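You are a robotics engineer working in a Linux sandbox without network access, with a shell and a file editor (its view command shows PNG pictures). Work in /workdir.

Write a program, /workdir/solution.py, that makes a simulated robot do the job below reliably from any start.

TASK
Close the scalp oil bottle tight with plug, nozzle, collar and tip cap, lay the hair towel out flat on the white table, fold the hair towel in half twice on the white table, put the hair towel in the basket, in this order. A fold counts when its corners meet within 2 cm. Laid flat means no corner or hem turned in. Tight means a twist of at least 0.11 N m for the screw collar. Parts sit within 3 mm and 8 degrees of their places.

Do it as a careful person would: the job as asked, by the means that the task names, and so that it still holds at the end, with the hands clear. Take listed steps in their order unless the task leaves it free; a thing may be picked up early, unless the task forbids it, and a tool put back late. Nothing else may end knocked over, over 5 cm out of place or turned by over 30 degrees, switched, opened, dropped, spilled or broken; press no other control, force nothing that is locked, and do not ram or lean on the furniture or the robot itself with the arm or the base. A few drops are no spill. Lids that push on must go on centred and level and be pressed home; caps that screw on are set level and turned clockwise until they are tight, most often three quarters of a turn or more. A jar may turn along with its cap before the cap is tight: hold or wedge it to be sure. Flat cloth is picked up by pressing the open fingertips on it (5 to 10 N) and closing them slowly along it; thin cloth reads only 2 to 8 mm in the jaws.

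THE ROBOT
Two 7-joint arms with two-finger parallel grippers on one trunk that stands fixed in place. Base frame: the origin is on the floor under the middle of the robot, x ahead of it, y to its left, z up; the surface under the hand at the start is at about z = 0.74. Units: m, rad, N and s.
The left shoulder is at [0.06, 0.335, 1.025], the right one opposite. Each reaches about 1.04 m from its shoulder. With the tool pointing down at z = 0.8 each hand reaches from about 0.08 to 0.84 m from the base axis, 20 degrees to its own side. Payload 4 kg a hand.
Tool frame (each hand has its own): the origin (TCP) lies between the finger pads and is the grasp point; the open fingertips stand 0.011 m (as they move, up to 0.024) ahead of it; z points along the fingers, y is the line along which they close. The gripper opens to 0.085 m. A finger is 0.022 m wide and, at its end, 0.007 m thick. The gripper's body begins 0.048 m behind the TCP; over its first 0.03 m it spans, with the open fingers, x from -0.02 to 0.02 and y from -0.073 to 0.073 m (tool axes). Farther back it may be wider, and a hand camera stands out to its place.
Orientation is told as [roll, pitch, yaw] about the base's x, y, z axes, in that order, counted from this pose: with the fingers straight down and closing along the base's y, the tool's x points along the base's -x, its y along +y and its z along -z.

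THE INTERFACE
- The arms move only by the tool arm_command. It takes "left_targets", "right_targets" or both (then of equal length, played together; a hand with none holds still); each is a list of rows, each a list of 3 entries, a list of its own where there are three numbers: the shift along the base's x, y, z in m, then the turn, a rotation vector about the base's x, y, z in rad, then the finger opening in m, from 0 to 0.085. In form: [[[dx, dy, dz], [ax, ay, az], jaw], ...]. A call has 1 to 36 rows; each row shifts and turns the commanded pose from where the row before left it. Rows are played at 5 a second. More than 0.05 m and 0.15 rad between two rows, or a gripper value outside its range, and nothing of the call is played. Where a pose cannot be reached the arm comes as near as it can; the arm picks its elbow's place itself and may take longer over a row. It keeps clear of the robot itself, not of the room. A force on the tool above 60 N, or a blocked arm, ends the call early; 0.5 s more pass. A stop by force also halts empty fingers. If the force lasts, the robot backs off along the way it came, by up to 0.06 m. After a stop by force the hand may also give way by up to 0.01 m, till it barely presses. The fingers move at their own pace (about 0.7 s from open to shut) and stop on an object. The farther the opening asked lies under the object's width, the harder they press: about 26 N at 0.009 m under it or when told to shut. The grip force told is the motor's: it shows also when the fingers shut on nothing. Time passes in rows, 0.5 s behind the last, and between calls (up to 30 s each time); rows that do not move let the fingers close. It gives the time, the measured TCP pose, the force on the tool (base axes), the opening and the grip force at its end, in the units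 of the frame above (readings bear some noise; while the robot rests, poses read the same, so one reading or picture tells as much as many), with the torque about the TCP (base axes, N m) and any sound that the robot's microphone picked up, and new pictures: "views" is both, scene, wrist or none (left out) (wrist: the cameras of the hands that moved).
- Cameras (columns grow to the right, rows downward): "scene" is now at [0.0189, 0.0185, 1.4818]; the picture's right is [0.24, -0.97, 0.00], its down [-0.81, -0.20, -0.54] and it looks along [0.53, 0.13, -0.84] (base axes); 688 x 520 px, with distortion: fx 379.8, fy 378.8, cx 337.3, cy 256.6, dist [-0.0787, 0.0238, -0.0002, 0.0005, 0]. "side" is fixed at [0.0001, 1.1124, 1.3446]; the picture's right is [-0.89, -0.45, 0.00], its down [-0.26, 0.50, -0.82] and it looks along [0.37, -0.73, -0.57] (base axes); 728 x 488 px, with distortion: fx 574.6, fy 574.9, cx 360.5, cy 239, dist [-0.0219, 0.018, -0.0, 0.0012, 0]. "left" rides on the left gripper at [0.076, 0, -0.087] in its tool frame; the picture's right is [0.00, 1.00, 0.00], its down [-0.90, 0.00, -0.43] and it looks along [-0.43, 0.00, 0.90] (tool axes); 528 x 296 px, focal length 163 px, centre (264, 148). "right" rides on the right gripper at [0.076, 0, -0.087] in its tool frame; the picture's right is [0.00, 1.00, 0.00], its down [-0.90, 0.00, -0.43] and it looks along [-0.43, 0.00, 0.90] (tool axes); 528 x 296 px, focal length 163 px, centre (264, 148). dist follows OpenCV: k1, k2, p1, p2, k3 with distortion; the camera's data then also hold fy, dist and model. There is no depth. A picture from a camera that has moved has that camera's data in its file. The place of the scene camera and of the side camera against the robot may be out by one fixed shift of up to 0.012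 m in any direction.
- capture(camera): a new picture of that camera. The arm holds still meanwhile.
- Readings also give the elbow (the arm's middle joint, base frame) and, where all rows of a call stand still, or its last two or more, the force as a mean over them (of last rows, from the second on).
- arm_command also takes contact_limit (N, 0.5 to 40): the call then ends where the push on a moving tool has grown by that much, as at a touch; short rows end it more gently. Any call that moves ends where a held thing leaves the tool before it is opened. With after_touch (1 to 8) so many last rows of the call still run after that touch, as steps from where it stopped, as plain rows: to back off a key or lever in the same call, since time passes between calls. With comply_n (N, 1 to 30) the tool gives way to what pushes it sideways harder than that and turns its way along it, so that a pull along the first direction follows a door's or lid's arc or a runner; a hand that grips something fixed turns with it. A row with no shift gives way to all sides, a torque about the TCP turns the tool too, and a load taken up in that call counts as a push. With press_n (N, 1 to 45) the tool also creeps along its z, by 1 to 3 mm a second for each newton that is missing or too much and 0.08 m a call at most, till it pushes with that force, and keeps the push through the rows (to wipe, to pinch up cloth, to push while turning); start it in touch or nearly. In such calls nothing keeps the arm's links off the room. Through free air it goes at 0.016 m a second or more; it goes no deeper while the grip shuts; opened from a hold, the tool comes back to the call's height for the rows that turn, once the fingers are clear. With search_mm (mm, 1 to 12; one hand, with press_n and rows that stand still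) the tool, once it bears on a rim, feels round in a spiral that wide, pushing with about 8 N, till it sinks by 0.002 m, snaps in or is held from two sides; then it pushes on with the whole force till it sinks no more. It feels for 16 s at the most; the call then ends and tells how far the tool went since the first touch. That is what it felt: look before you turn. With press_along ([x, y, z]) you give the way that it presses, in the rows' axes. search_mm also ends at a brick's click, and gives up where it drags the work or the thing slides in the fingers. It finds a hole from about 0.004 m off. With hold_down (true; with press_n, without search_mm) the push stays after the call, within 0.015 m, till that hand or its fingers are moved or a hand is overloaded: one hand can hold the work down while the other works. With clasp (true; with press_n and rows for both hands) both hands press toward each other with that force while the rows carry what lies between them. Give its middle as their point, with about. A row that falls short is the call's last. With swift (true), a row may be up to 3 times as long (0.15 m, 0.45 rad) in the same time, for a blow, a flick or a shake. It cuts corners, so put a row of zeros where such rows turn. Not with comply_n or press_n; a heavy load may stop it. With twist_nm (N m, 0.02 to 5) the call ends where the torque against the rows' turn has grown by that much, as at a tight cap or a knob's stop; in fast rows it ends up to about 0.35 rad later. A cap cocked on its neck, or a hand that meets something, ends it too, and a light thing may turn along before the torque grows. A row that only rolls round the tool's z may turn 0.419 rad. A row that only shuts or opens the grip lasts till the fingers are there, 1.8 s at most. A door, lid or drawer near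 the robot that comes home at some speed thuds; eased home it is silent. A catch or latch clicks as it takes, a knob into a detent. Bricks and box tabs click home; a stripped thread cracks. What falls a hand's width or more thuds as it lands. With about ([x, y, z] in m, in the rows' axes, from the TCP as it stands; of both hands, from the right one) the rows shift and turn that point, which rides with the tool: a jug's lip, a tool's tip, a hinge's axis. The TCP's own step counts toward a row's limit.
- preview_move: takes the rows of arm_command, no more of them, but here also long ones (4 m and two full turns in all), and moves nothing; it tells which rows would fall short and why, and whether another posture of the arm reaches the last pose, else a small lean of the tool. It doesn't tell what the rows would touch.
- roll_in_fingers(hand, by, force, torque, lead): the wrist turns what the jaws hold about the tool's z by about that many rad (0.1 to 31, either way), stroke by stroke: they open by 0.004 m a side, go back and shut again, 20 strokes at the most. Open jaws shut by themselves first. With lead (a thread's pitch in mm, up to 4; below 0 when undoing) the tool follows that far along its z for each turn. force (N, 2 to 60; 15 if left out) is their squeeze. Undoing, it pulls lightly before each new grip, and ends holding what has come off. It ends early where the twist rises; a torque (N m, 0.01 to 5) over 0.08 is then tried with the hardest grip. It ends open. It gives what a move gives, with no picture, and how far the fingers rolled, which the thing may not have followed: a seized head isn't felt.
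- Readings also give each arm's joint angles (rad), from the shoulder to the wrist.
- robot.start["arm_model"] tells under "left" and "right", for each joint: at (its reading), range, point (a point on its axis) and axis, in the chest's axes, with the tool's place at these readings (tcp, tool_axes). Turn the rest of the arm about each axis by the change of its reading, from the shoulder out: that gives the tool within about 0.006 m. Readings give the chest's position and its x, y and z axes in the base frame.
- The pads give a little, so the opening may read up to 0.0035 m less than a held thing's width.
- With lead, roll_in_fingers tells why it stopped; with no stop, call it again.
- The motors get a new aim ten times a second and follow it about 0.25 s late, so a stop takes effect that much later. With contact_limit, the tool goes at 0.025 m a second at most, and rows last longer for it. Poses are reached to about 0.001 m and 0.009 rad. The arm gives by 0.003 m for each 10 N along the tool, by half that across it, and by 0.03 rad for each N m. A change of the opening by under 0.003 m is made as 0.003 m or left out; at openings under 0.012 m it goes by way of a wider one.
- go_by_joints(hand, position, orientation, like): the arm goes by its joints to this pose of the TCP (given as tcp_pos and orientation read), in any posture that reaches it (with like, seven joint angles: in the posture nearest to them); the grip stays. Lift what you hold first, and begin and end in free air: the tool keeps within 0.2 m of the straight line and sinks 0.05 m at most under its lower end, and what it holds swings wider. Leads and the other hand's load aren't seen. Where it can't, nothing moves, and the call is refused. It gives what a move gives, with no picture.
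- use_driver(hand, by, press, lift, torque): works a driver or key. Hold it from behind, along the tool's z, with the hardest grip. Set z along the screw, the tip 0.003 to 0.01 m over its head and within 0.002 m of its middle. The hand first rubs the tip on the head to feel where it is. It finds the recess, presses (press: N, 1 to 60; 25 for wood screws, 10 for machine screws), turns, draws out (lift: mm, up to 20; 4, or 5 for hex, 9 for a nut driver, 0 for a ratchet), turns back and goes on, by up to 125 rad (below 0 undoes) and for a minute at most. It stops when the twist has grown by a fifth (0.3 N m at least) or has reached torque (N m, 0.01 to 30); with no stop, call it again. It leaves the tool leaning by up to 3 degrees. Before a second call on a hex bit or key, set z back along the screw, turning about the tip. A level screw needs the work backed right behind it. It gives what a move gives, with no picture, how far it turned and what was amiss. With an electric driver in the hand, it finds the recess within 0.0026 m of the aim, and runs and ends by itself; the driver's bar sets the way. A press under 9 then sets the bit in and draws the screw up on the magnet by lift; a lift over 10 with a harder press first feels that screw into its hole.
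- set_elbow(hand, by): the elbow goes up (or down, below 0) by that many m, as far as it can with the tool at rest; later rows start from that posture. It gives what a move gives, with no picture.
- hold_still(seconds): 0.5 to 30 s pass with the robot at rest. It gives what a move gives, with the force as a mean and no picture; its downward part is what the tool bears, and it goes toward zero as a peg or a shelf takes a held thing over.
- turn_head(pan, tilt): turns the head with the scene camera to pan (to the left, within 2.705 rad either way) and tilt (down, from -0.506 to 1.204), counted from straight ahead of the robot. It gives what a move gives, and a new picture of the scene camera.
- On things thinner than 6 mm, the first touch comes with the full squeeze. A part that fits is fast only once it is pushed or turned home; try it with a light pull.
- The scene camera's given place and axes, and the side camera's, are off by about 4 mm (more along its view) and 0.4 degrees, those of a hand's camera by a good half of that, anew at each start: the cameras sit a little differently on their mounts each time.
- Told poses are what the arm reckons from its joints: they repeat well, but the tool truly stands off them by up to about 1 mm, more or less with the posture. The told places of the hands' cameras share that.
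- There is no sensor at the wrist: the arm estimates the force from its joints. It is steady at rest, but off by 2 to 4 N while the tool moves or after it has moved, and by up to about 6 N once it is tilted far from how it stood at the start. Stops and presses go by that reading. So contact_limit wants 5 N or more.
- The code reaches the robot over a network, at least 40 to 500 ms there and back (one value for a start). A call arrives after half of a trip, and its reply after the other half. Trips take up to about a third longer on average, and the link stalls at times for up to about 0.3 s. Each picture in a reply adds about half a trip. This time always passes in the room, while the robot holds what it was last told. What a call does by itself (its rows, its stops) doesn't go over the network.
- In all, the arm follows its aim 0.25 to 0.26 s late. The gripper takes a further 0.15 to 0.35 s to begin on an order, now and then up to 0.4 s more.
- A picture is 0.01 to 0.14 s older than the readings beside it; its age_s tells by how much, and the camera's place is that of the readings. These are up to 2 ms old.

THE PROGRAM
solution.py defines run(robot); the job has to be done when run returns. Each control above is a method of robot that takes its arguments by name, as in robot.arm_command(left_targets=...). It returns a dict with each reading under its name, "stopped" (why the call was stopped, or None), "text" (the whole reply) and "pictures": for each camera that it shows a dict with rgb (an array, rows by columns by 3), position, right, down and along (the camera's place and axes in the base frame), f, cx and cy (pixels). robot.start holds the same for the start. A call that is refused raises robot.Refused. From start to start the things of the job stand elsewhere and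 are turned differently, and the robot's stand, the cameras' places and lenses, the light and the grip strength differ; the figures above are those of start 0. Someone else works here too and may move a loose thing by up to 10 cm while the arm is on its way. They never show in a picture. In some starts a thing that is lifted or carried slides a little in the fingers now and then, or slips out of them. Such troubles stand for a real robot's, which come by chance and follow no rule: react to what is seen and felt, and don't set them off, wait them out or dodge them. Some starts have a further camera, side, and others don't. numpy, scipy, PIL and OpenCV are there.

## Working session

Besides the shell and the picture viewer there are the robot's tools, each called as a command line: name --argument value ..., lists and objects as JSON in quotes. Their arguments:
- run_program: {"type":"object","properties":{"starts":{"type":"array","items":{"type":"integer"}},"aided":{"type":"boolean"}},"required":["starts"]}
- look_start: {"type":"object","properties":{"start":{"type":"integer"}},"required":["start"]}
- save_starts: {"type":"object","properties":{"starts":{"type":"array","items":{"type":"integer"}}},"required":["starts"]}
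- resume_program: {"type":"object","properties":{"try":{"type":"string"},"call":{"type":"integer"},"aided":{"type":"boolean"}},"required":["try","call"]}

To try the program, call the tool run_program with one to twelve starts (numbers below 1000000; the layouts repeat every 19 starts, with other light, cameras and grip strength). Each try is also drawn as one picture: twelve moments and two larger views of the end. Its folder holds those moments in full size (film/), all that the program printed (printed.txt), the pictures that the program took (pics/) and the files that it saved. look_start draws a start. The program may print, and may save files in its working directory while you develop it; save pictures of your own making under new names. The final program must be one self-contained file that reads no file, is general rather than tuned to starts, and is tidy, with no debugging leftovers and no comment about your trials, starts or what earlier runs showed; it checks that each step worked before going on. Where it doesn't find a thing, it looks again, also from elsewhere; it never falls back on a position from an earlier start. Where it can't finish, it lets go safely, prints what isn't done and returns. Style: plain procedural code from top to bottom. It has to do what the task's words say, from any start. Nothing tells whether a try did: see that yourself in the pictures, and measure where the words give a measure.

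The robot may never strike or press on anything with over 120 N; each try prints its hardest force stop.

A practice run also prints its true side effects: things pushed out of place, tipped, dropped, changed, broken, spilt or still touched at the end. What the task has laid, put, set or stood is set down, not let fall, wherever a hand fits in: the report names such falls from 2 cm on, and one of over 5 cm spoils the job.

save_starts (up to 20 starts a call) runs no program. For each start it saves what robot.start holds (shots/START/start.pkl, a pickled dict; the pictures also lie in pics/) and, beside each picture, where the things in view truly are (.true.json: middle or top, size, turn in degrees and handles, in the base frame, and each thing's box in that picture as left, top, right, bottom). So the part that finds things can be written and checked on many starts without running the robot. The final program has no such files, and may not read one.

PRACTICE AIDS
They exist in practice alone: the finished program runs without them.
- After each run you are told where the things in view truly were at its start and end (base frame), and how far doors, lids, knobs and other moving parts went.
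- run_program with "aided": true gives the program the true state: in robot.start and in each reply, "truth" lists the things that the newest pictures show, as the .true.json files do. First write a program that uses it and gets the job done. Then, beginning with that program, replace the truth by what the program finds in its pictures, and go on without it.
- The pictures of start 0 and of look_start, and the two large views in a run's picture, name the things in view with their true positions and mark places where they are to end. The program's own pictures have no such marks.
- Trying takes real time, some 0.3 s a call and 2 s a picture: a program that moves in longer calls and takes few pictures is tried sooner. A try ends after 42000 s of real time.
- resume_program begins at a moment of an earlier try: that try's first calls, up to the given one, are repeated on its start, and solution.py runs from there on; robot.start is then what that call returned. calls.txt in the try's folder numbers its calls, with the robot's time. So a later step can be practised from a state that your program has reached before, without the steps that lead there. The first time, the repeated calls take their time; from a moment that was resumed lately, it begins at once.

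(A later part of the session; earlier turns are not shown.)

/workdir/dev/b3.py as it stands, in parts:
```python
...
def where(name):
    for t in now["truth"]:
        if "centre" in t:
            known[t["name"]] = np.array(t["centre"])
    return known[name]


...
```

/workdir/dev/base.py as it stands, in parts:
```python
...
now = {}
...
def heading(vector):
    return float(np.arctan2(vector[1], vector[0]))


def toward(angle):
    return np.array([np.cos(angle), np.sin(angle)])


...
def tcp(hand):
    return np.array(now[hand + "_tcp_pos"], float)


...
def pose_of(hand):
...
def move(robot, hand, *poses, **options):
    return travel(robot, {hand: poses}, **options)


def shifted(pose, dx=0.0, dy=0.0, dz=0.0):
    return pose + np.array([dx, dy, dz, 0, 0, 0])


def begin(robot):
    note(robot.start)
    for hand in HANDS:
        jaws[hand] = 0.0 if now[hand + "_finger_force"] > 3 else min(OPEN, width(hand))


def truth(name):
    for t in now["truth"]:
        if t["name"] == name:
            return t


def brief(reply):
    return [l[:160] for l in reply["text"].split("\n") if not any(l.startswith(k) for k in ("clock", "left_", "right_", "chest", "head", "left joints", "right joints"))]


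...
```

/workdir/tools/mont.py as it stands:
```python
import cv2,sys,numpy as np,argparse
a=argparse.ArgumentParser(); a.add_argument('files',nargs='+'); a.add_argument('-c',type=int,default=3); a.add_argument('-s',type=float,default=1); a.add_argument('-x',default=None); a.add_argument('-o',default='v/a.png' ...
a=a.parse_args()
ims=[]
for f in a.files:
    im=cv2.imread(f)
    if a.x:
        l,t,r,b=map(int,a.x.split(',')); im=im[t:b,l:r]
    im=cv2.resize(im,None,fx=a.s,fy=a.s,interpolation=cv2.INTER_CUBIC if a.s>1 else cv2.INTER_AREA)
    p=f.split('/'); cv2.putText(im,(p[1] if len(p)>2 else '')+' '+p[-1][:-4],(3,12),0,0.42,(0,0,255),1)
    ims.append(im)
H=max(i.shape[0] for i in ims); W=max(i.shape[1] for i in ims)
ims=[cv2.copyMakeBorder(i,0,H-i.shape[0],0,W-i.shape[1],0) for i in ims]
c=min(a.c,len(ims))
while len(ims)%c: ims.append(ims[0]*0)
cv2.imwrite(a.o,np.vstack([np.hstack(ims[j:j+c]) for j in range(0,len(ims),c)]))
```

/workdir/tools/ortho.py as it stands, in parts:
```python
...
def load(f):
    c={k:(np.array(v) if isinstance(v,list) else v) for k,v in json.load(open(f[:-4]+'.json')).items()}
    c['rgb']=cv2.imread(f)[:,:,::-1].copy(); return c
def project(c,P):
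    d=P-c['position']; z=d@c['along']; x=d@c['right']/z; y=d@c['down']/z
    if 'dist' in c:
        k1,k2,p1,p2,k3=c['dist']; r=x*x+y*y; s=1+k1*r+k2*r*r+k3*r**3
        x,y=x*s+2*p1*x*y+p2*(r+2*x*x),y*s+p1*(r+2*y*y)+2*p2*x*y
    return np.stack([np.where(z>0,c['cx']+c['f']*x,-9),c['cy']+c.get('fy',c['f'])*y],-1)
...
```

```bash
cd /workdir; echo == 5; sed -n 8,26p runs/024_start5/printed.txt | sed -e 's/nozzle.*//' | cut -c1-300; echo == 1; grep -v -E "^(PIC|    over|over seat)" runs/024_start1/printed.txt | sed -n 14,36p | sed -e 's/screw  .*//' | cut -c1-220; echo == 7; grep -m1 -B6 -A3 "stops so far" runs/024_start7/printed.txt | cut -c1-330
```

```text
== 5
bottle gripped t 23.3 r 54 l [0.56, 0.626, 0.857, -3.14, 0.002, 0.0] F [-0.6, -0.6, 1.1] w 0.0221 37.7
    g tcp [559.8, 626.3, 856.9] scalp  [560, 626, 794] -64.0 0; 
    carried tcp [536.5, 480.9, 870.3] scalp  [551, 487, 761] -168.0 90; 
set t 32.6 r 81 l [0.425, 0.441, 0.848, -3.14, 0.004, -0.004] F [1.0, -0.9, 0.4] w 0.0 27.6
    set tcp [425.1, 441.1, 848.5] scalp  [552, 487, 761] -168.0 90; 
right back t 37.5 r 94 r [0.385, 0.355, 0.788, -2.013, 1.34, -0.633] F [2.0, -1.8, 0.1] w 0.0852 0.0
[0.744, 1.456, -0.571, 1.669, 0.22, -1.29, 0.543] [0.3719, -0.052, 1.0769]
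right at t 39.2 r 99 r [0.422, 0.436, 0.788, -2.005, 1.346, -0.622] F [0.1, -1.8, 2.3] w 0.0852 0.1
[0.815, 1.492, -0.574, 1.33, 0.209, -1.023, 0.492] [0.3519, -0.0291, 1.061]
right holds t 42.8 r 111 r [0.422, 0.436, 0.788, -2.007, 1.345, -0.625] F [0.5, -1.6, 2.7] w 0.0 27.4
    held tcp [425.2, 441.1, 848.4] scalp  [552, 487, 761] -168.0 90; 
PIC stack -3.65
    over tcp [485.9, 524.0, 903.5] scalp  [552, 487, 761] -168.0 90; 
PIC stack -5.15
    over tcp [583.7, 554.6, 902.2] scalp  [552, 487, 761] -168.0 90; 
PIC drip plug -1.57
    over tcp [483.5, 546.5, 817.4] scalp  [552, 487, 761] -168.0 90; 
PIC drip plug -3.14
    over tcp [408.7, 623.3, 817.3] scalp  [552, 487, 761] -168.0 90; 
== 1
gripped t 71.0 r 232 l [0.428, 0.398, 0.78, -1.573, 0.007, -0.002] F [0.3, 0.0, 1.2] w 0.0115 35.2
    g tcp [427.8, 398.5, 779.6] scalp  [374, 241, 790] -95.0 0; nozzle [424, 341, 763] -94.0 0; drip p [427, 399, 754] -93.0 0; 
above t 78.3 r 286 l [0.374, 0.24, 0.881, -5.211, -0.002, -0.004] F [-0.5, 0.3, 1.4] w 0.0115 34.5
    a tcp [373.6, 240.0, 881.2] scalp  [374, 241, 790] -95.0 0; nozzle [424, 341, 763] -94.0 0; drip p [372, 238, 856] 58.0 0; 
touch t 80.9 r 299 l [0.374, 0.241, 0.875, -5.209, -0.002, -0.004] F [-0.7, 0.2, 1.0] w 0.0115 34.8 stopped in row 4 (left hand): the force on the tool changed by as much as was asked; the commanded pose now lies on the 
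    t tcp [373.9, 240.7, 875.0] scalp  [374, 241, 790] -95.0 0; nozzle [424, 341, 763] -94.0 0; drip p [372, 239, 850] 58.0 1; 
pressed t 83.8 r 310 l [0.374, 0.241, 0.875, -5.209, -0.002, -0.004] F [-2.8, 3.3, 20.9] w 0.0115 34.9
    p tcp [374.4, 240.7, 874.8] scalp  [374, 241, 790] -95.0 0; nozzle [424, 341, 763] -94.0 0; drip p [373, 239, 849] 58.0 2; 
    done tcp [373.4, 240.6, 922.1] scalp  [374, 241, 790] -95.0 0; nozzle [424, 341, 763] -94.0 0; drip p [374, 241, 849] 58.0 0; 
nozzle at t 116.6 r 422 l [0.424, 0.341, 0.771, -1.566, -0.005, -0.002] F [1.1, 0.9, 2.2] w 0.0333 0.0
gripped t 118.5 r 430 l [0.424, 0.341, 0.771, -1.566, -0.004, -0.003] F [0.6, 1.0, 2.6] w 0.0166 35.0
    g tcp [423.9, 341.4, 771.2] scalp  [374, 240, 790] -95.0 1; nozzle [423, 341, 763] -94.0 0; drip p [374, 240, 850] 58.0 0; 
above t 125.8 r 465 l [0.372, 0.241, 0.885, -5.216, -0.001, -0.002] F [0.7, 2.0, 1.0] w 0.0166 34.8
    a tcp [372.3, 241.0, 885.3] scalp  [374, 240, 790] -95.0 1; nozzle [371, 240, 877] 56.0 0; drip p [374, 240, 849] 58.0 1; 
touch t 128.3 r 477 l [0.374, 0.241, 0.884, -5.213, 0.0, -0.008] F [0.7, 1.0, 0.5] w 0.0166 34.9 stopped in row 3 (left hand): the force on the tool changed by as much as was asked; the commanded pose now lies on the row
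    t tcp [373.6, 240.9, 883.6] scalp  [374, 240, 790] -95.0 1; nozzle [372, 240, 875] 57.0 1; drip p [376, 240, 847] 58.0 13; 
pressed t 131.1 r 491 l [0.374, 0.241, 0.883, -5.211, 0.001, -0.002] F [1.0, 1.9, 7.2] w 0.0166 34.7
    p tcp [374.4, 240.8, 882.9] scalp  [374, 240, 790] -95.0 1; nozzle [373, 239, 875] 57.0 0; drip p [376, 240, 847] 58.0 15; 
    done tcp [372.3, 241.5, 927.6] scalp  [374, 240, 790] -95.0 1; nozzle [367, 237, 871] 58.0 23; drip p [376, 240, 847] 58.0 15; 
screw collar at t 164.5 r 630 l [0.361, 0.348, 0.775, -1.573, -0.0, -0.002] F [-0.4, 0.4, 0.7] w 0.0461 0.1
gripped t 166.4 r 639 l [0.362, 0.348, 0.775, -1.573, -0.0, -0.002] F [-0.2, 0.3, 1.0] w 0.0301 35.3
    g tcp [361.5, 347.6, 774.7] scalp  [374, 240, 790] -95.0 1; nozzle [367, 237, 872] 58.0 23; drip p [376, 240, 847] 58.0 15; 
above t 173.9 r 679 l [0.373, 0.24, 0.919, -5.213, 0.001, 0.002] F [-0.1, 1.3, 3.0] w 0.0301 34.6
== 7
    p tcp [325.4, 341.2, 869.0] scalp  [325, 341, 790] -82.0 0; nozzle [325, 341, 861] 73.0 0; drip p [325, 341, 841] 74.0 0; screw  [362, 443, 753] -86.0 0; tip ca [360, 499, 752] -86.0 0;
    done tcp [324.6, 341.7, 926.6] scalp  [325, 341, 790] -82.0 0; nozzle [325, 341, 861] 73.0 0; drip p [325, 341, 841] 74.0 0; screw  [362, 443, 753] -86.0 0; tip ca [360, 499, 752] -86.0 0;
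PIC stack -3.59
    over tcp [256.4, 373.3, 942.9] scalp  [325, 341, 790] -82.0 0; nozzle [325, 341, 861] 73.0 0; drip p [325, 341, 841] 74.0 0; screw  [362, 443, 753] -86.0 0; tip ca [360, 499, 752] -86.0 0;
PIC stack -5.09
    over tcp [352.7, 411.4, 942.3] scalp  [325, 341, 790] -82.0 0; nozzle [325, 341, 861] 73.0 0; drip p [325, 341, 841] 74.0 0; screw  [362, 443, 753] -86.0 0; tip ca [360, 499, 752] -86.0 0;
PIC screw collar -1.57 stops so far: 1, the hardest at 60 N stopped in row 31 (left hand): the force on the tool passed its limit at 60 N (the readings are from after the stop); the commanded pose is now the measured one
    over tcp [361.9, 369.8, 839.6] scalp  [325, 341, 790] -82.0 0; nozzle [325, 341, 861] 73.0 0; drip p [325, 341, 841] 74.0 0; screw  [362, 443, 753] -86.0 0; tip ca [360, 499, 752] -86.0 0;
PIC screw collar -3.14 stops so far: 1, the hardest at 60 N
    over tcp [285.8, 443.4, 817.2] scalp  [325, 341, 790] -82.0 0; nozzle [325, 341, 861] 73.0 0; drip p [325, 341, 841] 74.0 0; screw  [362, 443, 753] -86.0 0; tip ca [360, 499, 752] -86.0 0;
```

```bash
cd /workdir
cat runs/024_start3/calls.txt | head -30 | cut -c1-150; ls runs/024_start3/pics | grep png | tr '\n' ' '; python3 - <<'E'
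import json,collections
L=json.load(open('/workdir/tools/layouts.json'))
print()
for k,v in L.items(): print(k, v['white table']['top'][:2], end='; ')
E
```

```text
1 5.5 s arm_command
2 10.0 s arm_command
3 16.0 s arm_command
4 19.5 s arm_command
5 21.1 s arm_command
6 22.4 s arm_command
7 23.8 s arm_command
8 27.2 s arm_command
9 28.8 s arm_command
10 34.7 s arm_command
11 36.4 s arm_command
12 37.7 s arm_command
13 39.9 s arm_command
14 42.2 s arm_command
15 45.7 s arm_command
16 52.6 s arm_command
17 57.0 s arm_command
18 61.3 s arm_command
19 62.5 s arm_command
20 63.7 s arm_command
21 65.0 s arm_command
22 71.9 s arm_command
23 72.1 s capture
24 73.8 s arm_command
25 76.1 s arm_command
26 77.9 s arm_command
27 79.1 s arm_command
28 79.3 s capture
29 82.8 s arm_command
30 86.3 s arm_command
000_left.png 000_right.png 000_scene.png 000_side.png 001_left.png 001_right.png 001_scene.png 002_left.png 003_left.png 005_left.png 009_left.png 012_left.png 015_right.png 017_right.png 019_left.png 020_left.png 022_left.png 024_left.png 025_left.png 029_left.png 030_left.png 032_right.png 033_left.png 034_left.png 038_right.png 039_left.png 040_left.png 042_left.png 044_left.png 045_left.png 049_left.png 050_left.png 052_right.png 053_left.png 054_left.png 058_right.png 059_left.png 060_left.png 062_left.png 063_left.png 065_left.png 068_left.png 070_left.png 071_right.png 072_left.png 076_right.png 079_right.png 080_left.png 081_left.png 082_left.png 084_left.png 085_left.png 088_left.png 090_left.png 091_right.png 092_left.png 093_left.png 097_right.png 098_left.png 108_left.png 108_scene.png 
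0 [0.665, 0.172]; 1 [0.665, 0.072]; 2 [0.615, 0.222]; 3 [0.665, 0.122]; 4 [0.665, 0.222]; 5 [0.715, 0.272]; 6 [0.665, 0.172]; 7 [0.615, 0.172]; 8 [0.665, 0.122]; 9 [0.665, 0.122]; 10 [0.665, 0.222]; 11 [0.665, 0.072]; 12 [0.665, 0.122]; 13 [0.665, 0.222]; 14 [0.765, 0.222]; Traceback (most recent call last):
  File "<stdin>", line 4, in <module>
KeyError: 'white table'
```

```bash
cd /workdir; python3 - <<'E'
import json,collections
L=json.load(open('/workdir/tools/layouts.json'))
for k,v in L.items(): print(k, [round(a,3) for a in (v['basket']['centre'][0]+.17, v['basket']['centre'][1]+.36)], end='; ')
E
python3 tools/mont.py runs/024_start3/pics/0{02,03,05,19,20,22,24,39,40,42,44,60,62,63,81,82,84,85}_left.png -c 6 -s 2.5 -x 204,10,324,130; cp v/a.png v/b.png;  python3 tools/mont.py runs/024_start3/pics/{001_left,001_right,001_scene,017_right,032_right,038_right,052_right,058_right,071_right,076_right,091_right,097_right}.png -c 3 -s 1
```

```text
0 [0.665, 0.172]; 1 [0.665, 0.072]; 2 [0.615, 0.222]; 3 [0.665, 0.122]; 4 [0.665, 0.222]; 5 [0.715, 0.272]; 6 [0.665, 0.172]; 7 [0.615, 0.172]; 8 [0.665, 0.122]; 9 [0.665, 0.122]; 10 [0.665, 0.222]; 11 [0.665, 0.072]; 12 [0.656, 0.127]; 13 [0.654, 0.224]; 14 [0.765, 0.222]; 15 [0.665, 0.272]; 16 [0.665, 0.172]; 17 [0.765, 0.222]; 18 [0.665, 0.122]; 
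```

View /workdir/v/b.png

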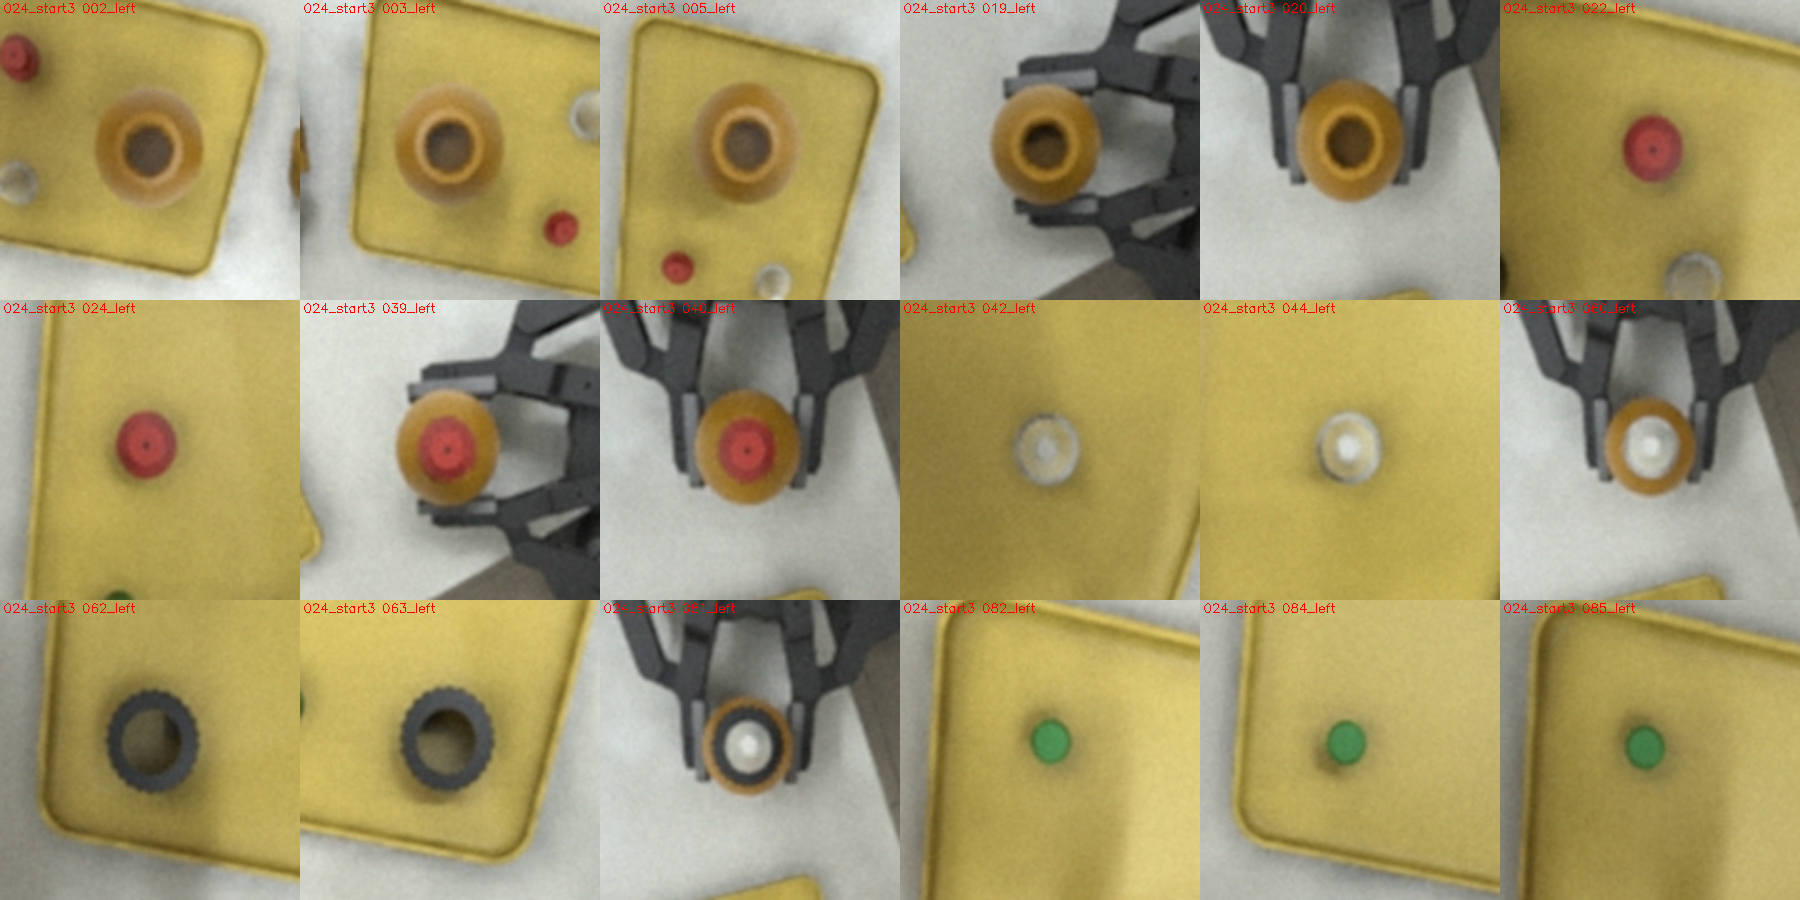

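View /workdir/v/a.png

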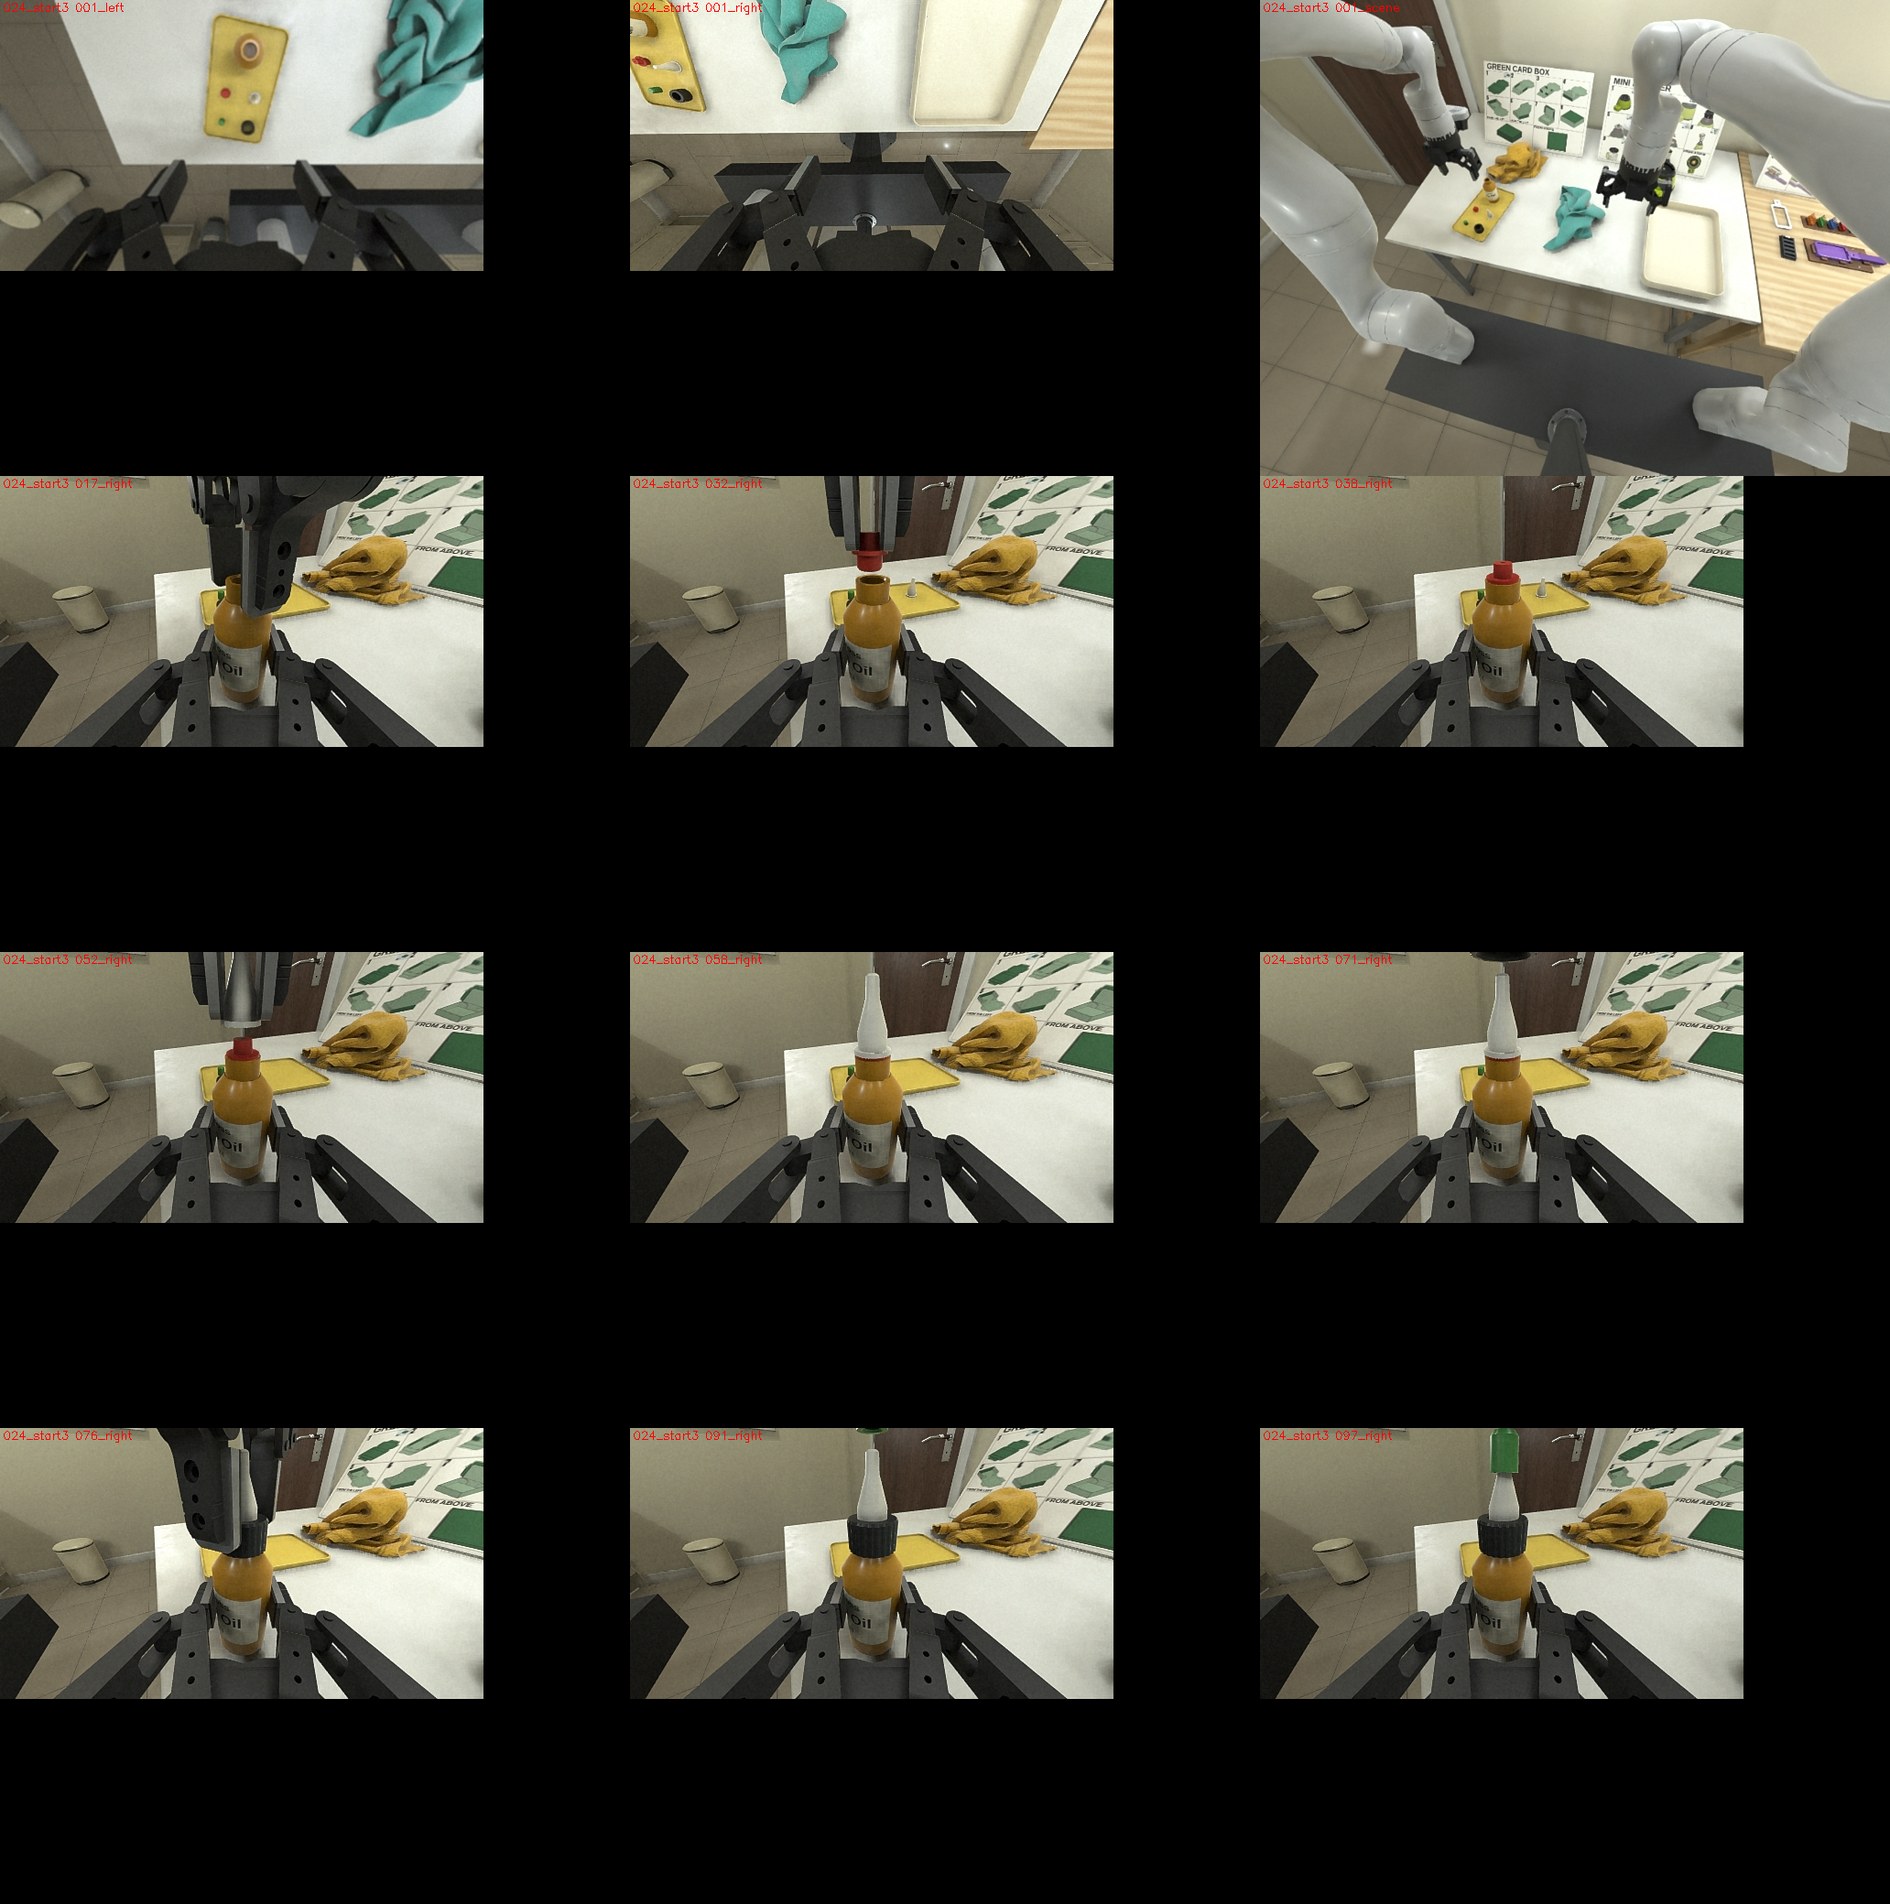

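```bash
cd /workdir; ls runs/024_start5/film runs/024_start5 | head -30; head -10 runs/024_start5/calls.txt; python3 tools/mont.py runs/024_start5/pics/0{09,12}_left.png $(ls runs/024_start5/film/*.png | head -2) -c 2 -s 0.8
```

```text
runs/024_start5:
calls.txt
film
film.png
pics
printed.txt
solution.py

runs/024_start5/film:
00_0s.png
01_21s.png
02_33s.png
03_56s.png
04_75s.png
05_97s.png
06_116s.png
07_137s.png
08_158s.png
09_204s.png
10_232s.png
11_247s.png
1 5.5 s arm_command
2 9.4 s arm_command
3 15.3 s arm_command
4 18.9 s arm_command
5 20.6 s arm_command
6 22.0 s arm_command
7 23.3 s arm_command
8 25.8 s arm_command
9 32.6 s arm_command
10 37.5 s arm_command
```

View /workdir/v/a.png

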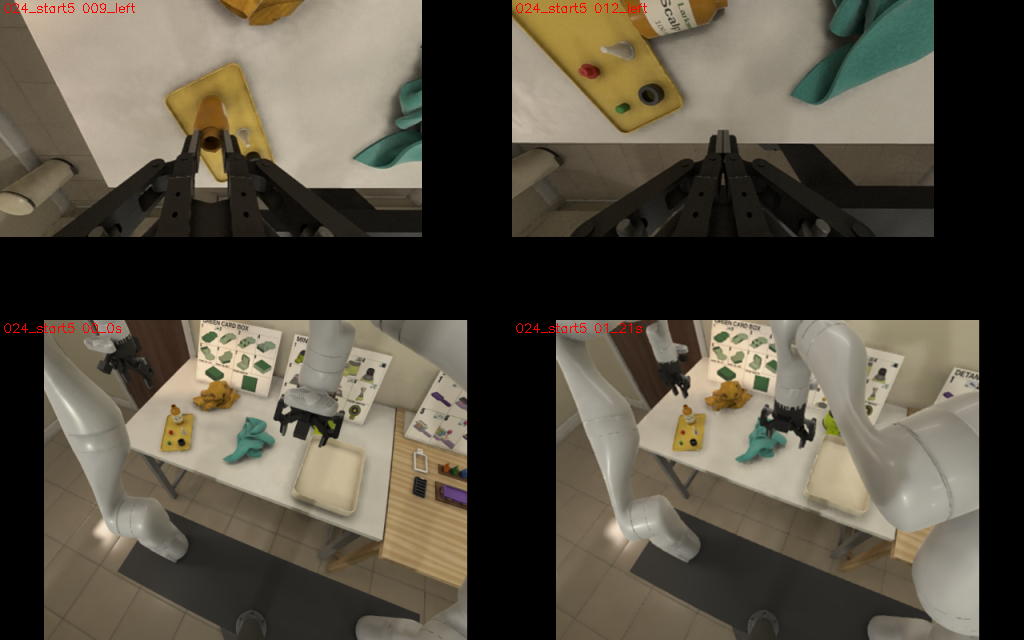

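```bash
cd /workdir; cat > dev/b4.py <<'E'

def run(robot):
    begin(robot)
    h = "left"
    p = pose_of(h)
    def st(tag):
        t = truth("scalp oil bottle")
        print(tag, now["clock"], (tcp(h)*1000).round(1).tolist(), t and t["centre"], t and t["tilt"], now["left_width"], now["left_finger_force"], *brief(now))
    move(robot, h, shifted(p, dz=0.014), step=0.025); st("up")
    for k in range(1, 8):
        move(robot, h, shifted(p, dz=0.014, dx=-0.004*k, dy=-0.024 * k), step=0.025); st(k)
E
cat dev/base.py dev/b4.py > solution.py
```

```text
(no output)
```

resume_program --try "024_start5" --call 7 --aided true

```text
start 5: the program ran to its end; ended at 31 s after 8 calls; force stops 0; side effects: none; picture: runs/025_start5/film.png
truly, at the start (base frame, m): scalp oil bottle middle [0.56, 0.626, 0.794], turned -64.0 degrees; nozzle middle [0.51, 0.569, 0.763], turned -64.0 degrees; drip plug middle [0.485, 0.621, 0.753], turned -64.0 degrees; screw collar middle [0.453, 0.544, 0.753], turned -64.0 degrees; tip cap middle [0.431, 0.595, 0.752], turned -64.0 degrees; hair towel middle [0.579, 0.264, 0.766], its own corners [[0.646, 0.336, 0.743], [0.577, 0.278, 0.743], [0.448, 0.339, 0.743], [0.623, 0.216, 0.783]], 20% lying open; white table top [0.715, 0.272, 0.74], turned 90.0 degrees; towel basket top [0.545, -0.088, 0.744], turned -90.0 degrees; small yellow tray middle [0.506, 0.6, 0.745], turned -64.0 degrees; basket middle [0.545, -0.088, 0.762], turned -90.0 degrees; yellow t-shirt middle [0.772, 0.533, 0.772], its own corners (two of the hem, then the upper outer ends) [[0.851, 0.538, 0.741], [0.779, 0.529, 0.741], [0.723, 0.631, 0.741], [0.827, 0.456, 0.741]], the middle of its top edge [0.688, 0.556, 0.745], 21% lying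 open
truly, at the end (base frame, m): scalp oil bottle middle [0.551, 0.583, 0.794], turned -74.0 degrees; nozzle middle [0.51, 0.568, 0.763], turned -65.0 degrees; drip plug middle [0.485, 0.62, 0.753], turned -65.0 degrees; screw collar middle [0.453, 0.543, 0.753], turned -65.0 degrees; tip cap middle [0.431, 0.595, 0.752], turned -65.0 degrees; hair towel middle [0.579, 0.264, 0.766], its own corners [[0.646, 0.336, 0.743], [0.577, 0.278, 0.743], [0.448, 0.339, 0.743], [0.623, 0.216, 0.783]], 20% lying open; white table top [0.715, 0.272, 0.74], turned 90.0 degrees; towel basket top [0.545, -0.088, 0.744], turned -90.0 degrees; small yellow tray middle [0.507, 0.599, 0.745], turned -65.0 degrees; yellow t-shirt middle [0.772, 0.533, 0.772], its own corners (two of the hem, then the upper outer ends) [[0.851, 0.538, 0.741], [0.779, 0.529, 0.741], [0.723, 0.631, 0.741], [0.827, 0.456, 0.741]], the middle of its top edge [0.688, 0.556, 0.745], 21% lying open; basket middle [0.545, -0.088, 0.762], turned -90.0 degrees; leaflet middle [0.974, 0.512, 0.873], turned -90.0 degrees
up 24.4 [560.3, 626.7, 870.7] [0.561, 0.626, 0.808] 0 0.0221 38.1
1 25.4 [555.2, 602.3, 871.0] [0.556, 0.602, 0.808] 0 0.0221 38.2
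2 26.4 [551.9, 577.7, 870.8] [0.551, 0.583, 0.794] 0 0.0156 1.7
3 27.0 [551.4, 576.5, 870.4] [0.551, 0.583, 0.794] 0 0.0 28.0 stopped in row 1 (left hand): the held thing left the tool; the commanded pose is now the measured one
4 28.1 [543.3, 530.5, 871.0] [0.551, 0.583, 0.794] 0 0.0 27.3
5 29.0 [539.5, 506.1, 870.7] [0.551, 0.583, 0.794] 0 0.0 27.9
6 29.8 [535.9, 482.6, 871.1] [0.551, 0.583, 0.794] 0 0.0 27.2
7 30.7 [531.6, 458.7, 870.7] [0.551, 0.583, 0.794] 0 0.0 27.6
```

```bash
cd /workdir
cat > dev/see.py <<'E'

def sample(picture, points):
    """The colours that a picture shows at points of the base frame; NaN where it doesn't show them."""
    seen = (points - picture["position"]) @ np.array([picture["right"], picture["down"], picture["along"]]).T
    depth = np.where(seen[..., 2] > 0.01, seen[..., 2], np.nan)
    x, y = seen[..., 0] / depth, seen[..., 1] / depth
    k1, k2 = picture.get("dist", (0, 0))[:2]
    bend = 1 + k1 * (x * x + y * y) + k2 * (x * x + y * y) ** 2
    at = [picture["cy"] + picture.get("fy", picture["f"]) * y * bend - 0.5, picture["cx"] + picture["f"] * x * bend - 0.5]
    at = np.nan_to_num(at, nan=-9)
    return np.stack([ndimage.map_coordinates(picture["rgb"][..., i], at, float, order=1, cval=np.nan) for i in range(3)], -1)


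def tones(rgb):
    """Lightness, redness and blueness, as logarithms."""
    red, green, blue = np.moveaxis(np.log(rgb + 12.0), -1, 0)
    return np.stack([green, red - green, blue - green], -1)


def rings(picture, xy, z, radii):
    """The tones on rings round a place: radius by angle."""
    around = toward(np.linspace(0, 2 * np.pi, 48, endpoint=False)).T
    points = np.asarray(xy) + radii[:, None, None] * around
    return tones(sample(picture, np.dstack([points, np.full(points.shape[:2], z)])))


def round_middle(picture, xy, z, radius):
    """The middle of a round thing seen from above, near xy, and the share of its edges that run round it."""
    radii = np.arange(0.45 * radius, radius + 0.003, 0.0005)

    def edges(at):
        return np.nan_to_num(np.diff(rings(picture, at, z, radii), axis=0)) * [0.5, 1, 1]

    def blur(at):
        return -np.sum(edges(at).mean(axis=1) ** 2)

    steps = np.arange(-0.008, 0.0081, 0.002)
    first = min((xy + [dx, dy] for dx in steps for dy in steps), key=blur)
    simplex = first + np.array([[0, 0], [0.001, 0], [0, 0.001]])
    best = optimize.minimize(blur, first, method="Nelder-Mead", options={"initial_simplex": simplex, "xatol": 2e-5})
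    return best.x, -best.fun / (np.sum((edges(best.x) ** 2).mean(axis=1)) + 1e-9)
E
cat > tools/t1.py <<'E'
import sys,re,glob,json
sys.path.insert(0,'tools'); from ortho import load
exec(open('dev/base.py').read()); exec(open('dev/see.py').read())
for s in map(int,sys.argv[1:]):
    d=f'runs/024_start{s}'
    lines=open(d+'/printed.txt').read().split('\n')
    items=[]
    for a,b in zip(lines,lines[1:]):
        if a.startswith('PIC'):
            tag=re.match(r'PIC (.*?) -\d',a).group(1)
            t=np.array(eval(re.search(r'tcp (\[.*?\])',b).group(1)))/1000
            key={'bottle':'scalp','stack':'scalp'}.get(tag,tag[:6])
            m=re.search(key+r' +(\[.*?\])',b)
            items.append((tag,t,np.array(eval(m.group(1)))/1000 if m else None))
    pics=[(f,load(f)) for f in sorted(glob.glob(d+'/pics/*_left.png'))]
    k=0;n=0
    print('==',s)
    for tag,t,c in items:
        while k<len(pics):
            f,p=pics[k]; k+=1
            R=np.array([p['right'],p['down'],p['along']]).T
            x=R@[0,-.902,-.431]; z=R@[0,-.431,.902]
            if np.linalg.norm(p['position']-0.076*x+0.087*z-t)<0.001: break
        else: break
        if c is None: continue
        z,r={'bottle':(.844,.0105),'drip plug':(.754,.010),'nozzle':(.746,.011),'screw collar':(.763,.015),'tip cap':(.76,.007)}.get(tag,(0,0))
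        if tag=='stack': z,r=[(.84,.0105),(.842,.010),(.844,.011),(.849,.015),(.849,.015)][n//2]; n+=1
        t0=time.time()
        xy,q=round_middle(p,c[:2]+[.003,-.004],z,r)
        e=(xy-c[:2])*1000
        y=np.cross([0,0,-1],x)
        prof=rings(p,xy,z,np.array([0.3,0.8,1.25])*r).mean(1)
        print(f[-12:-9],tag[:8].ljust(8),'%5.2f'%heading(-x),'world %5.1f %5.1f'%tuple(e),'tool %5.1f %5.1f'%(e@x[:2],e@y[:2]),'q %.2f'%q,prof.round(2).tolist(),'%.2f'%(time.time()-t0))
E
python3 tools/t1.py 3 4
```

```text
== 3
002 bottle   -1.57 world  -1.2   0.0 tool   0.0  -1.2 q 0.75 [[4.42, 0.16, -0.22], [4.74, 0.26, -0.6], [4.81, 0.26, -0.69]] 0.02
003 bottle    1.57 world   0.4  -0.8 tool   0.8  -0.4 q 0.81 [[4.47, 0.17, -0.25], [4.81, 0.25, -0.61], [4.81, 0.25, -0.7]] 0.02
005 bottle    3.14 world   0.5   0.6 tool   0.5  -0.6 q 0.79 [[4.49, 0.16, -0.23], [4.81, 0.24, -0.59], [4.78, 0.26, -0.71]] 0.02
019 stack     2.61 world   0.4  -0.4 tool   0.6   0.1 q 0.72 [[4.13, 0.22, -0.45], [4.71, 0.26, -0.81], [4.66, 0.26, -0.8]] 0.02
020 stack     1.10 world  -0.1  -1.4 tool   1.3  -0.6 q 0.81 [[4.25, 0.26, -0.55], [4.79, 0.27, -0.84], [4.75, 0.27, -0.85]] 0.02
022 drip plu -1.57 world  -0.9   0.9 tool   0.8  -0.9 q 0.92 [[4.43, 0.72, -0.06], [4.26, 0.68, -0.08], [4.96, 0.11, -0.57]] 0.02
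024 drip plu -3.14 world   0.6   0.9 tool   0.6  -0.9 q 0.94 [[4.44, 0.75, -0.07], [4.31, 0.68, -0.09], [5.04, 0.1, -0.55]] 0.02
025 drip plu -1.57 world  -0.9   0.7 tool   0.7  -0.9 q 0.93 [[4.34, 0.75, -0.07], [4.21, 0.68, -0.1], [4.93, 0.11, -0.58]] 0.02
039 stack     2.61 world   1.1   0.6 tool   0.6  -1.1 q 0.91 [[4.49, 0.79, -0.09], [4.33, 0.74, -0.1], [4.8, 0.27, -0.78]] 0.02
040 stack     1.10 world   0.4  -0.6 tool   0.4  -0.7 q 0.92 [[4.41, 0.81, -0.09], [4.25, 0.77, -0.11], [4.73, 0.29, -0.86]] 0.02
042 nozzle   -1.57 world  -1.4   0.1 tool   0.1  -1.4 q 0.89 [[5.13, 0.01, -0.1], [5.07, 0.04, -0.18], [4.93, 0.11, -0.57]] 0.02
044 nozzle   -3.14 world   0.2   0.5 tool   0.2  -0.5 q 0.86 [[5.36, -0.0, -0.06], [5.2, 0.04, -0.19], [5.09, 0.1, -0.59]] 0.02
045 nozzle   -1.57 world  -1.1   0.3 tool   0.3  -1.1 q 0.90 [[5.2, 0.01, -0.09], [5.09, 0.04, -0.19], [4.95, 0.1, -0.58]] 0.02
059 stack     2.61 world   0.2   0.4 tool  -0.0  -0.4 q 0.91 [[5.35, -0.02, -0.03], [5.23, -0.01, -0.06], [4.75, 0.26, -0.69]] 0.02
060 stack     1.11 world  -0.1  -0.8 tool   0.8  -0.3 q 0.93 [[5.37, -0.01, -0.04], [5.23, -0.0, -0.05], [4.74, 0.27, -0.73]] 0.02
062 screw co -1.57 world  -0.8   0.4 tool   0.4  -0.8 q 0.81 [[4.38, 0.07, -0.31], [4.27, -0.03, 0.0], [4.94, 0.1, -0.56]] 0.02
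063 screw co  3.14 world   0.7   0.5 tool   0.7  -0.5 q 0.75 [[4.42, 0.07, -0.33], [4.45, -0.03, 0.0], [5.12, 0.1, -0.54]] 0.02
065 screw co -1.57 world  -0.4   0.5 tool   0.5  -0.4 q 0.80 [[4.38, 0.06, -0.33], [4.24, -0.03, -0.0], [4.93, 0.1, -0.56]] 0.02
080 stack     2.60 world   0.0   0.1 tool  -0.0  -0.1 q 0.89 [[5.21, -0.02, -0.05], [4.2, 0.01, -0.03], [4.87, 0.06, -0.12]] 0.02
081 stack     1.11 world  -0.2  -1.1 tool   1.0  -0.3 q 0.89 [[5.26, -0.01, -0.05], [4.22, 0.0, -0.03], [4.81, 0.07, -0.13]] 0.02
082 tip cap  -1.57 world  -0.7   0.9 tool   0.9  -0.7 q 0.96 [[5.04, -0.55, -0.5], [4.89, -0.29, -0.6], [5.04, 0.09, -0.53]] 0.02
084 tip cap  -3.14 world   0.9   1.2 tool   0.9  -1.2 q 0.94 [[5.0, -0.53, -0.48], [4.86, -0.29, -0.58], [5.05, 0.08, -0.49]] 0.02
085 tip cap  -1.58 world  -1.0   1.3 tool   1.3  -1.0 q 0.95 [[4.9, -0.54, -0.5], [4.75, -0.29, -0.61], [4.91, 0.09, -0.54]] 0.02
098 stack     1.11 world   0.3  -1.4 tool   1.1  -0.9 q 0.89 [[5.07, -0.53, -0.49], [4.21, 0.01, -0.04], [4.8, 0.07, -0.14]] 0.02
== 4
002 bottle   -1.57 world   1.7  -1.9 tool  -1.9   1.7 q 0.77 [[4.11, 0.18, -0.23], [4.54, 0.29, -0.63], [4.55, 0.28, -0.68]] 0.02
003 bottle    1.57 world  -1.8   0.3 tool  -0.3   1.8 q 0.70 [[4.14, 0.23, -0.37], [4.66, 0.29, -0.68], [4.61, 0.28, -0.68]] 0.02
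005 bottle    3.14 world  -1.6  -2.6 tool  -1.6   2.6 q 0.79 [[4.28, 0.21, -0.32], [4.75, 0.29, -0.7], [4.71, 0.28, -0.7]] 0.02
019 stack     2.66 world  -1.8  -1.6 tool  -0.9   2.3 q 0.65 [[3.94, 0.27, -0.53], [4.6, 0.3, -0.77], [4.41, 0.29, -0.76]] 0.02
020 stack     1.16 world  -0.9   1.3 tool  -0.8   1.3 q 0.66 [[4.08, 0.27, -0.57], [4.7, 0.3, -0.78], [4.53, 0.3, -0.81]] 0.02
022 drip plu -1.57 world   2.4  -1.3 tool  -1.3   2.4 q 0.91 [[4.31, 0.77, -0.08], [4.17, 0.67, -0.11], [4.89, 0.14, -0.58]] 0.02
024 drip plu -1.57 world   2.3  -1.3 tool  -1.3   2.3 q 0.91 [[4.19, 0.79, -0.09], [4.02, 0.71, -0.13], [4.77, 0.14, -0.59]] 0.02
038 stack     2.66 world  -1.7  -0.9 tool  -1.1   1.6 q 0.86 [[4.25, 0.81, -0.09], [4.09, 0.73, -0.11], [4.5, 0.3, -0.84]] 0.02
040 stack     1.16 world  -0.9   2.4 tool  -1.9   1.8 q 0.85 [[4.2, 0.83, -0.1], [4.01, 0.76, -0.13], [4.46, 0.31, -0.85]] 0.02
041 nozzle   -1.58 world   2.5  -1.5 tool  -1.5   2.5 q 0.86 [[5.11, 0.03, -0.1], [4.96, 0.05, -0.17], [4.87, 0.13, -0.6]] 0.02
043 nozzle   -1.58 world   2.4  -1.4 tool  -1.4   2.4 q 0.89 [[5.17, 0.02, -0.09], [5.0, 0.05, -0.18], [4.9, 0.13, -0.6]] 0.02
057 stack     2.66 world  -1.2  -1.7 tool  -0.2   2.1 q 0.87 [[5.07, 0.01, -0.08], [4.89, 0.02, -0.08], [4.44, 0.29, -0.73]] 0.02
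058 stack     1.16 world  -0.3   1.2 tool  -1.0   0.7 q 0.93 [[5.15, 0.01, -0.07], [4.99, 0.02, -0.07], [4.48, 0.3, -0.76]] 0.02
060 screw co -1.57 world   2.1  -1.3 tool  -1.3   2.1 q 0.76 [[4.14, 0.09, -0.33], [4.09, -0.0, -0.03], [4.8, 0.13, -0.58]] 0.02
062 screw co -1.57 world   1.9  -1.3 tool  -1.3   1.9 q 0.77 [[4.2, 0.09, -0.33], [4.16, -0.0, -0.03], [4.85, 0.13, -0.57]] 0.02
076 stack     2.66 world  -1.8  -0.7 tool  -1.2   1.5 q 0.82 [[4.95, 0.02, -0.1], [3.94, 0.03, -0.07], [4.53, 0.06, -0.11]] 0.03
```

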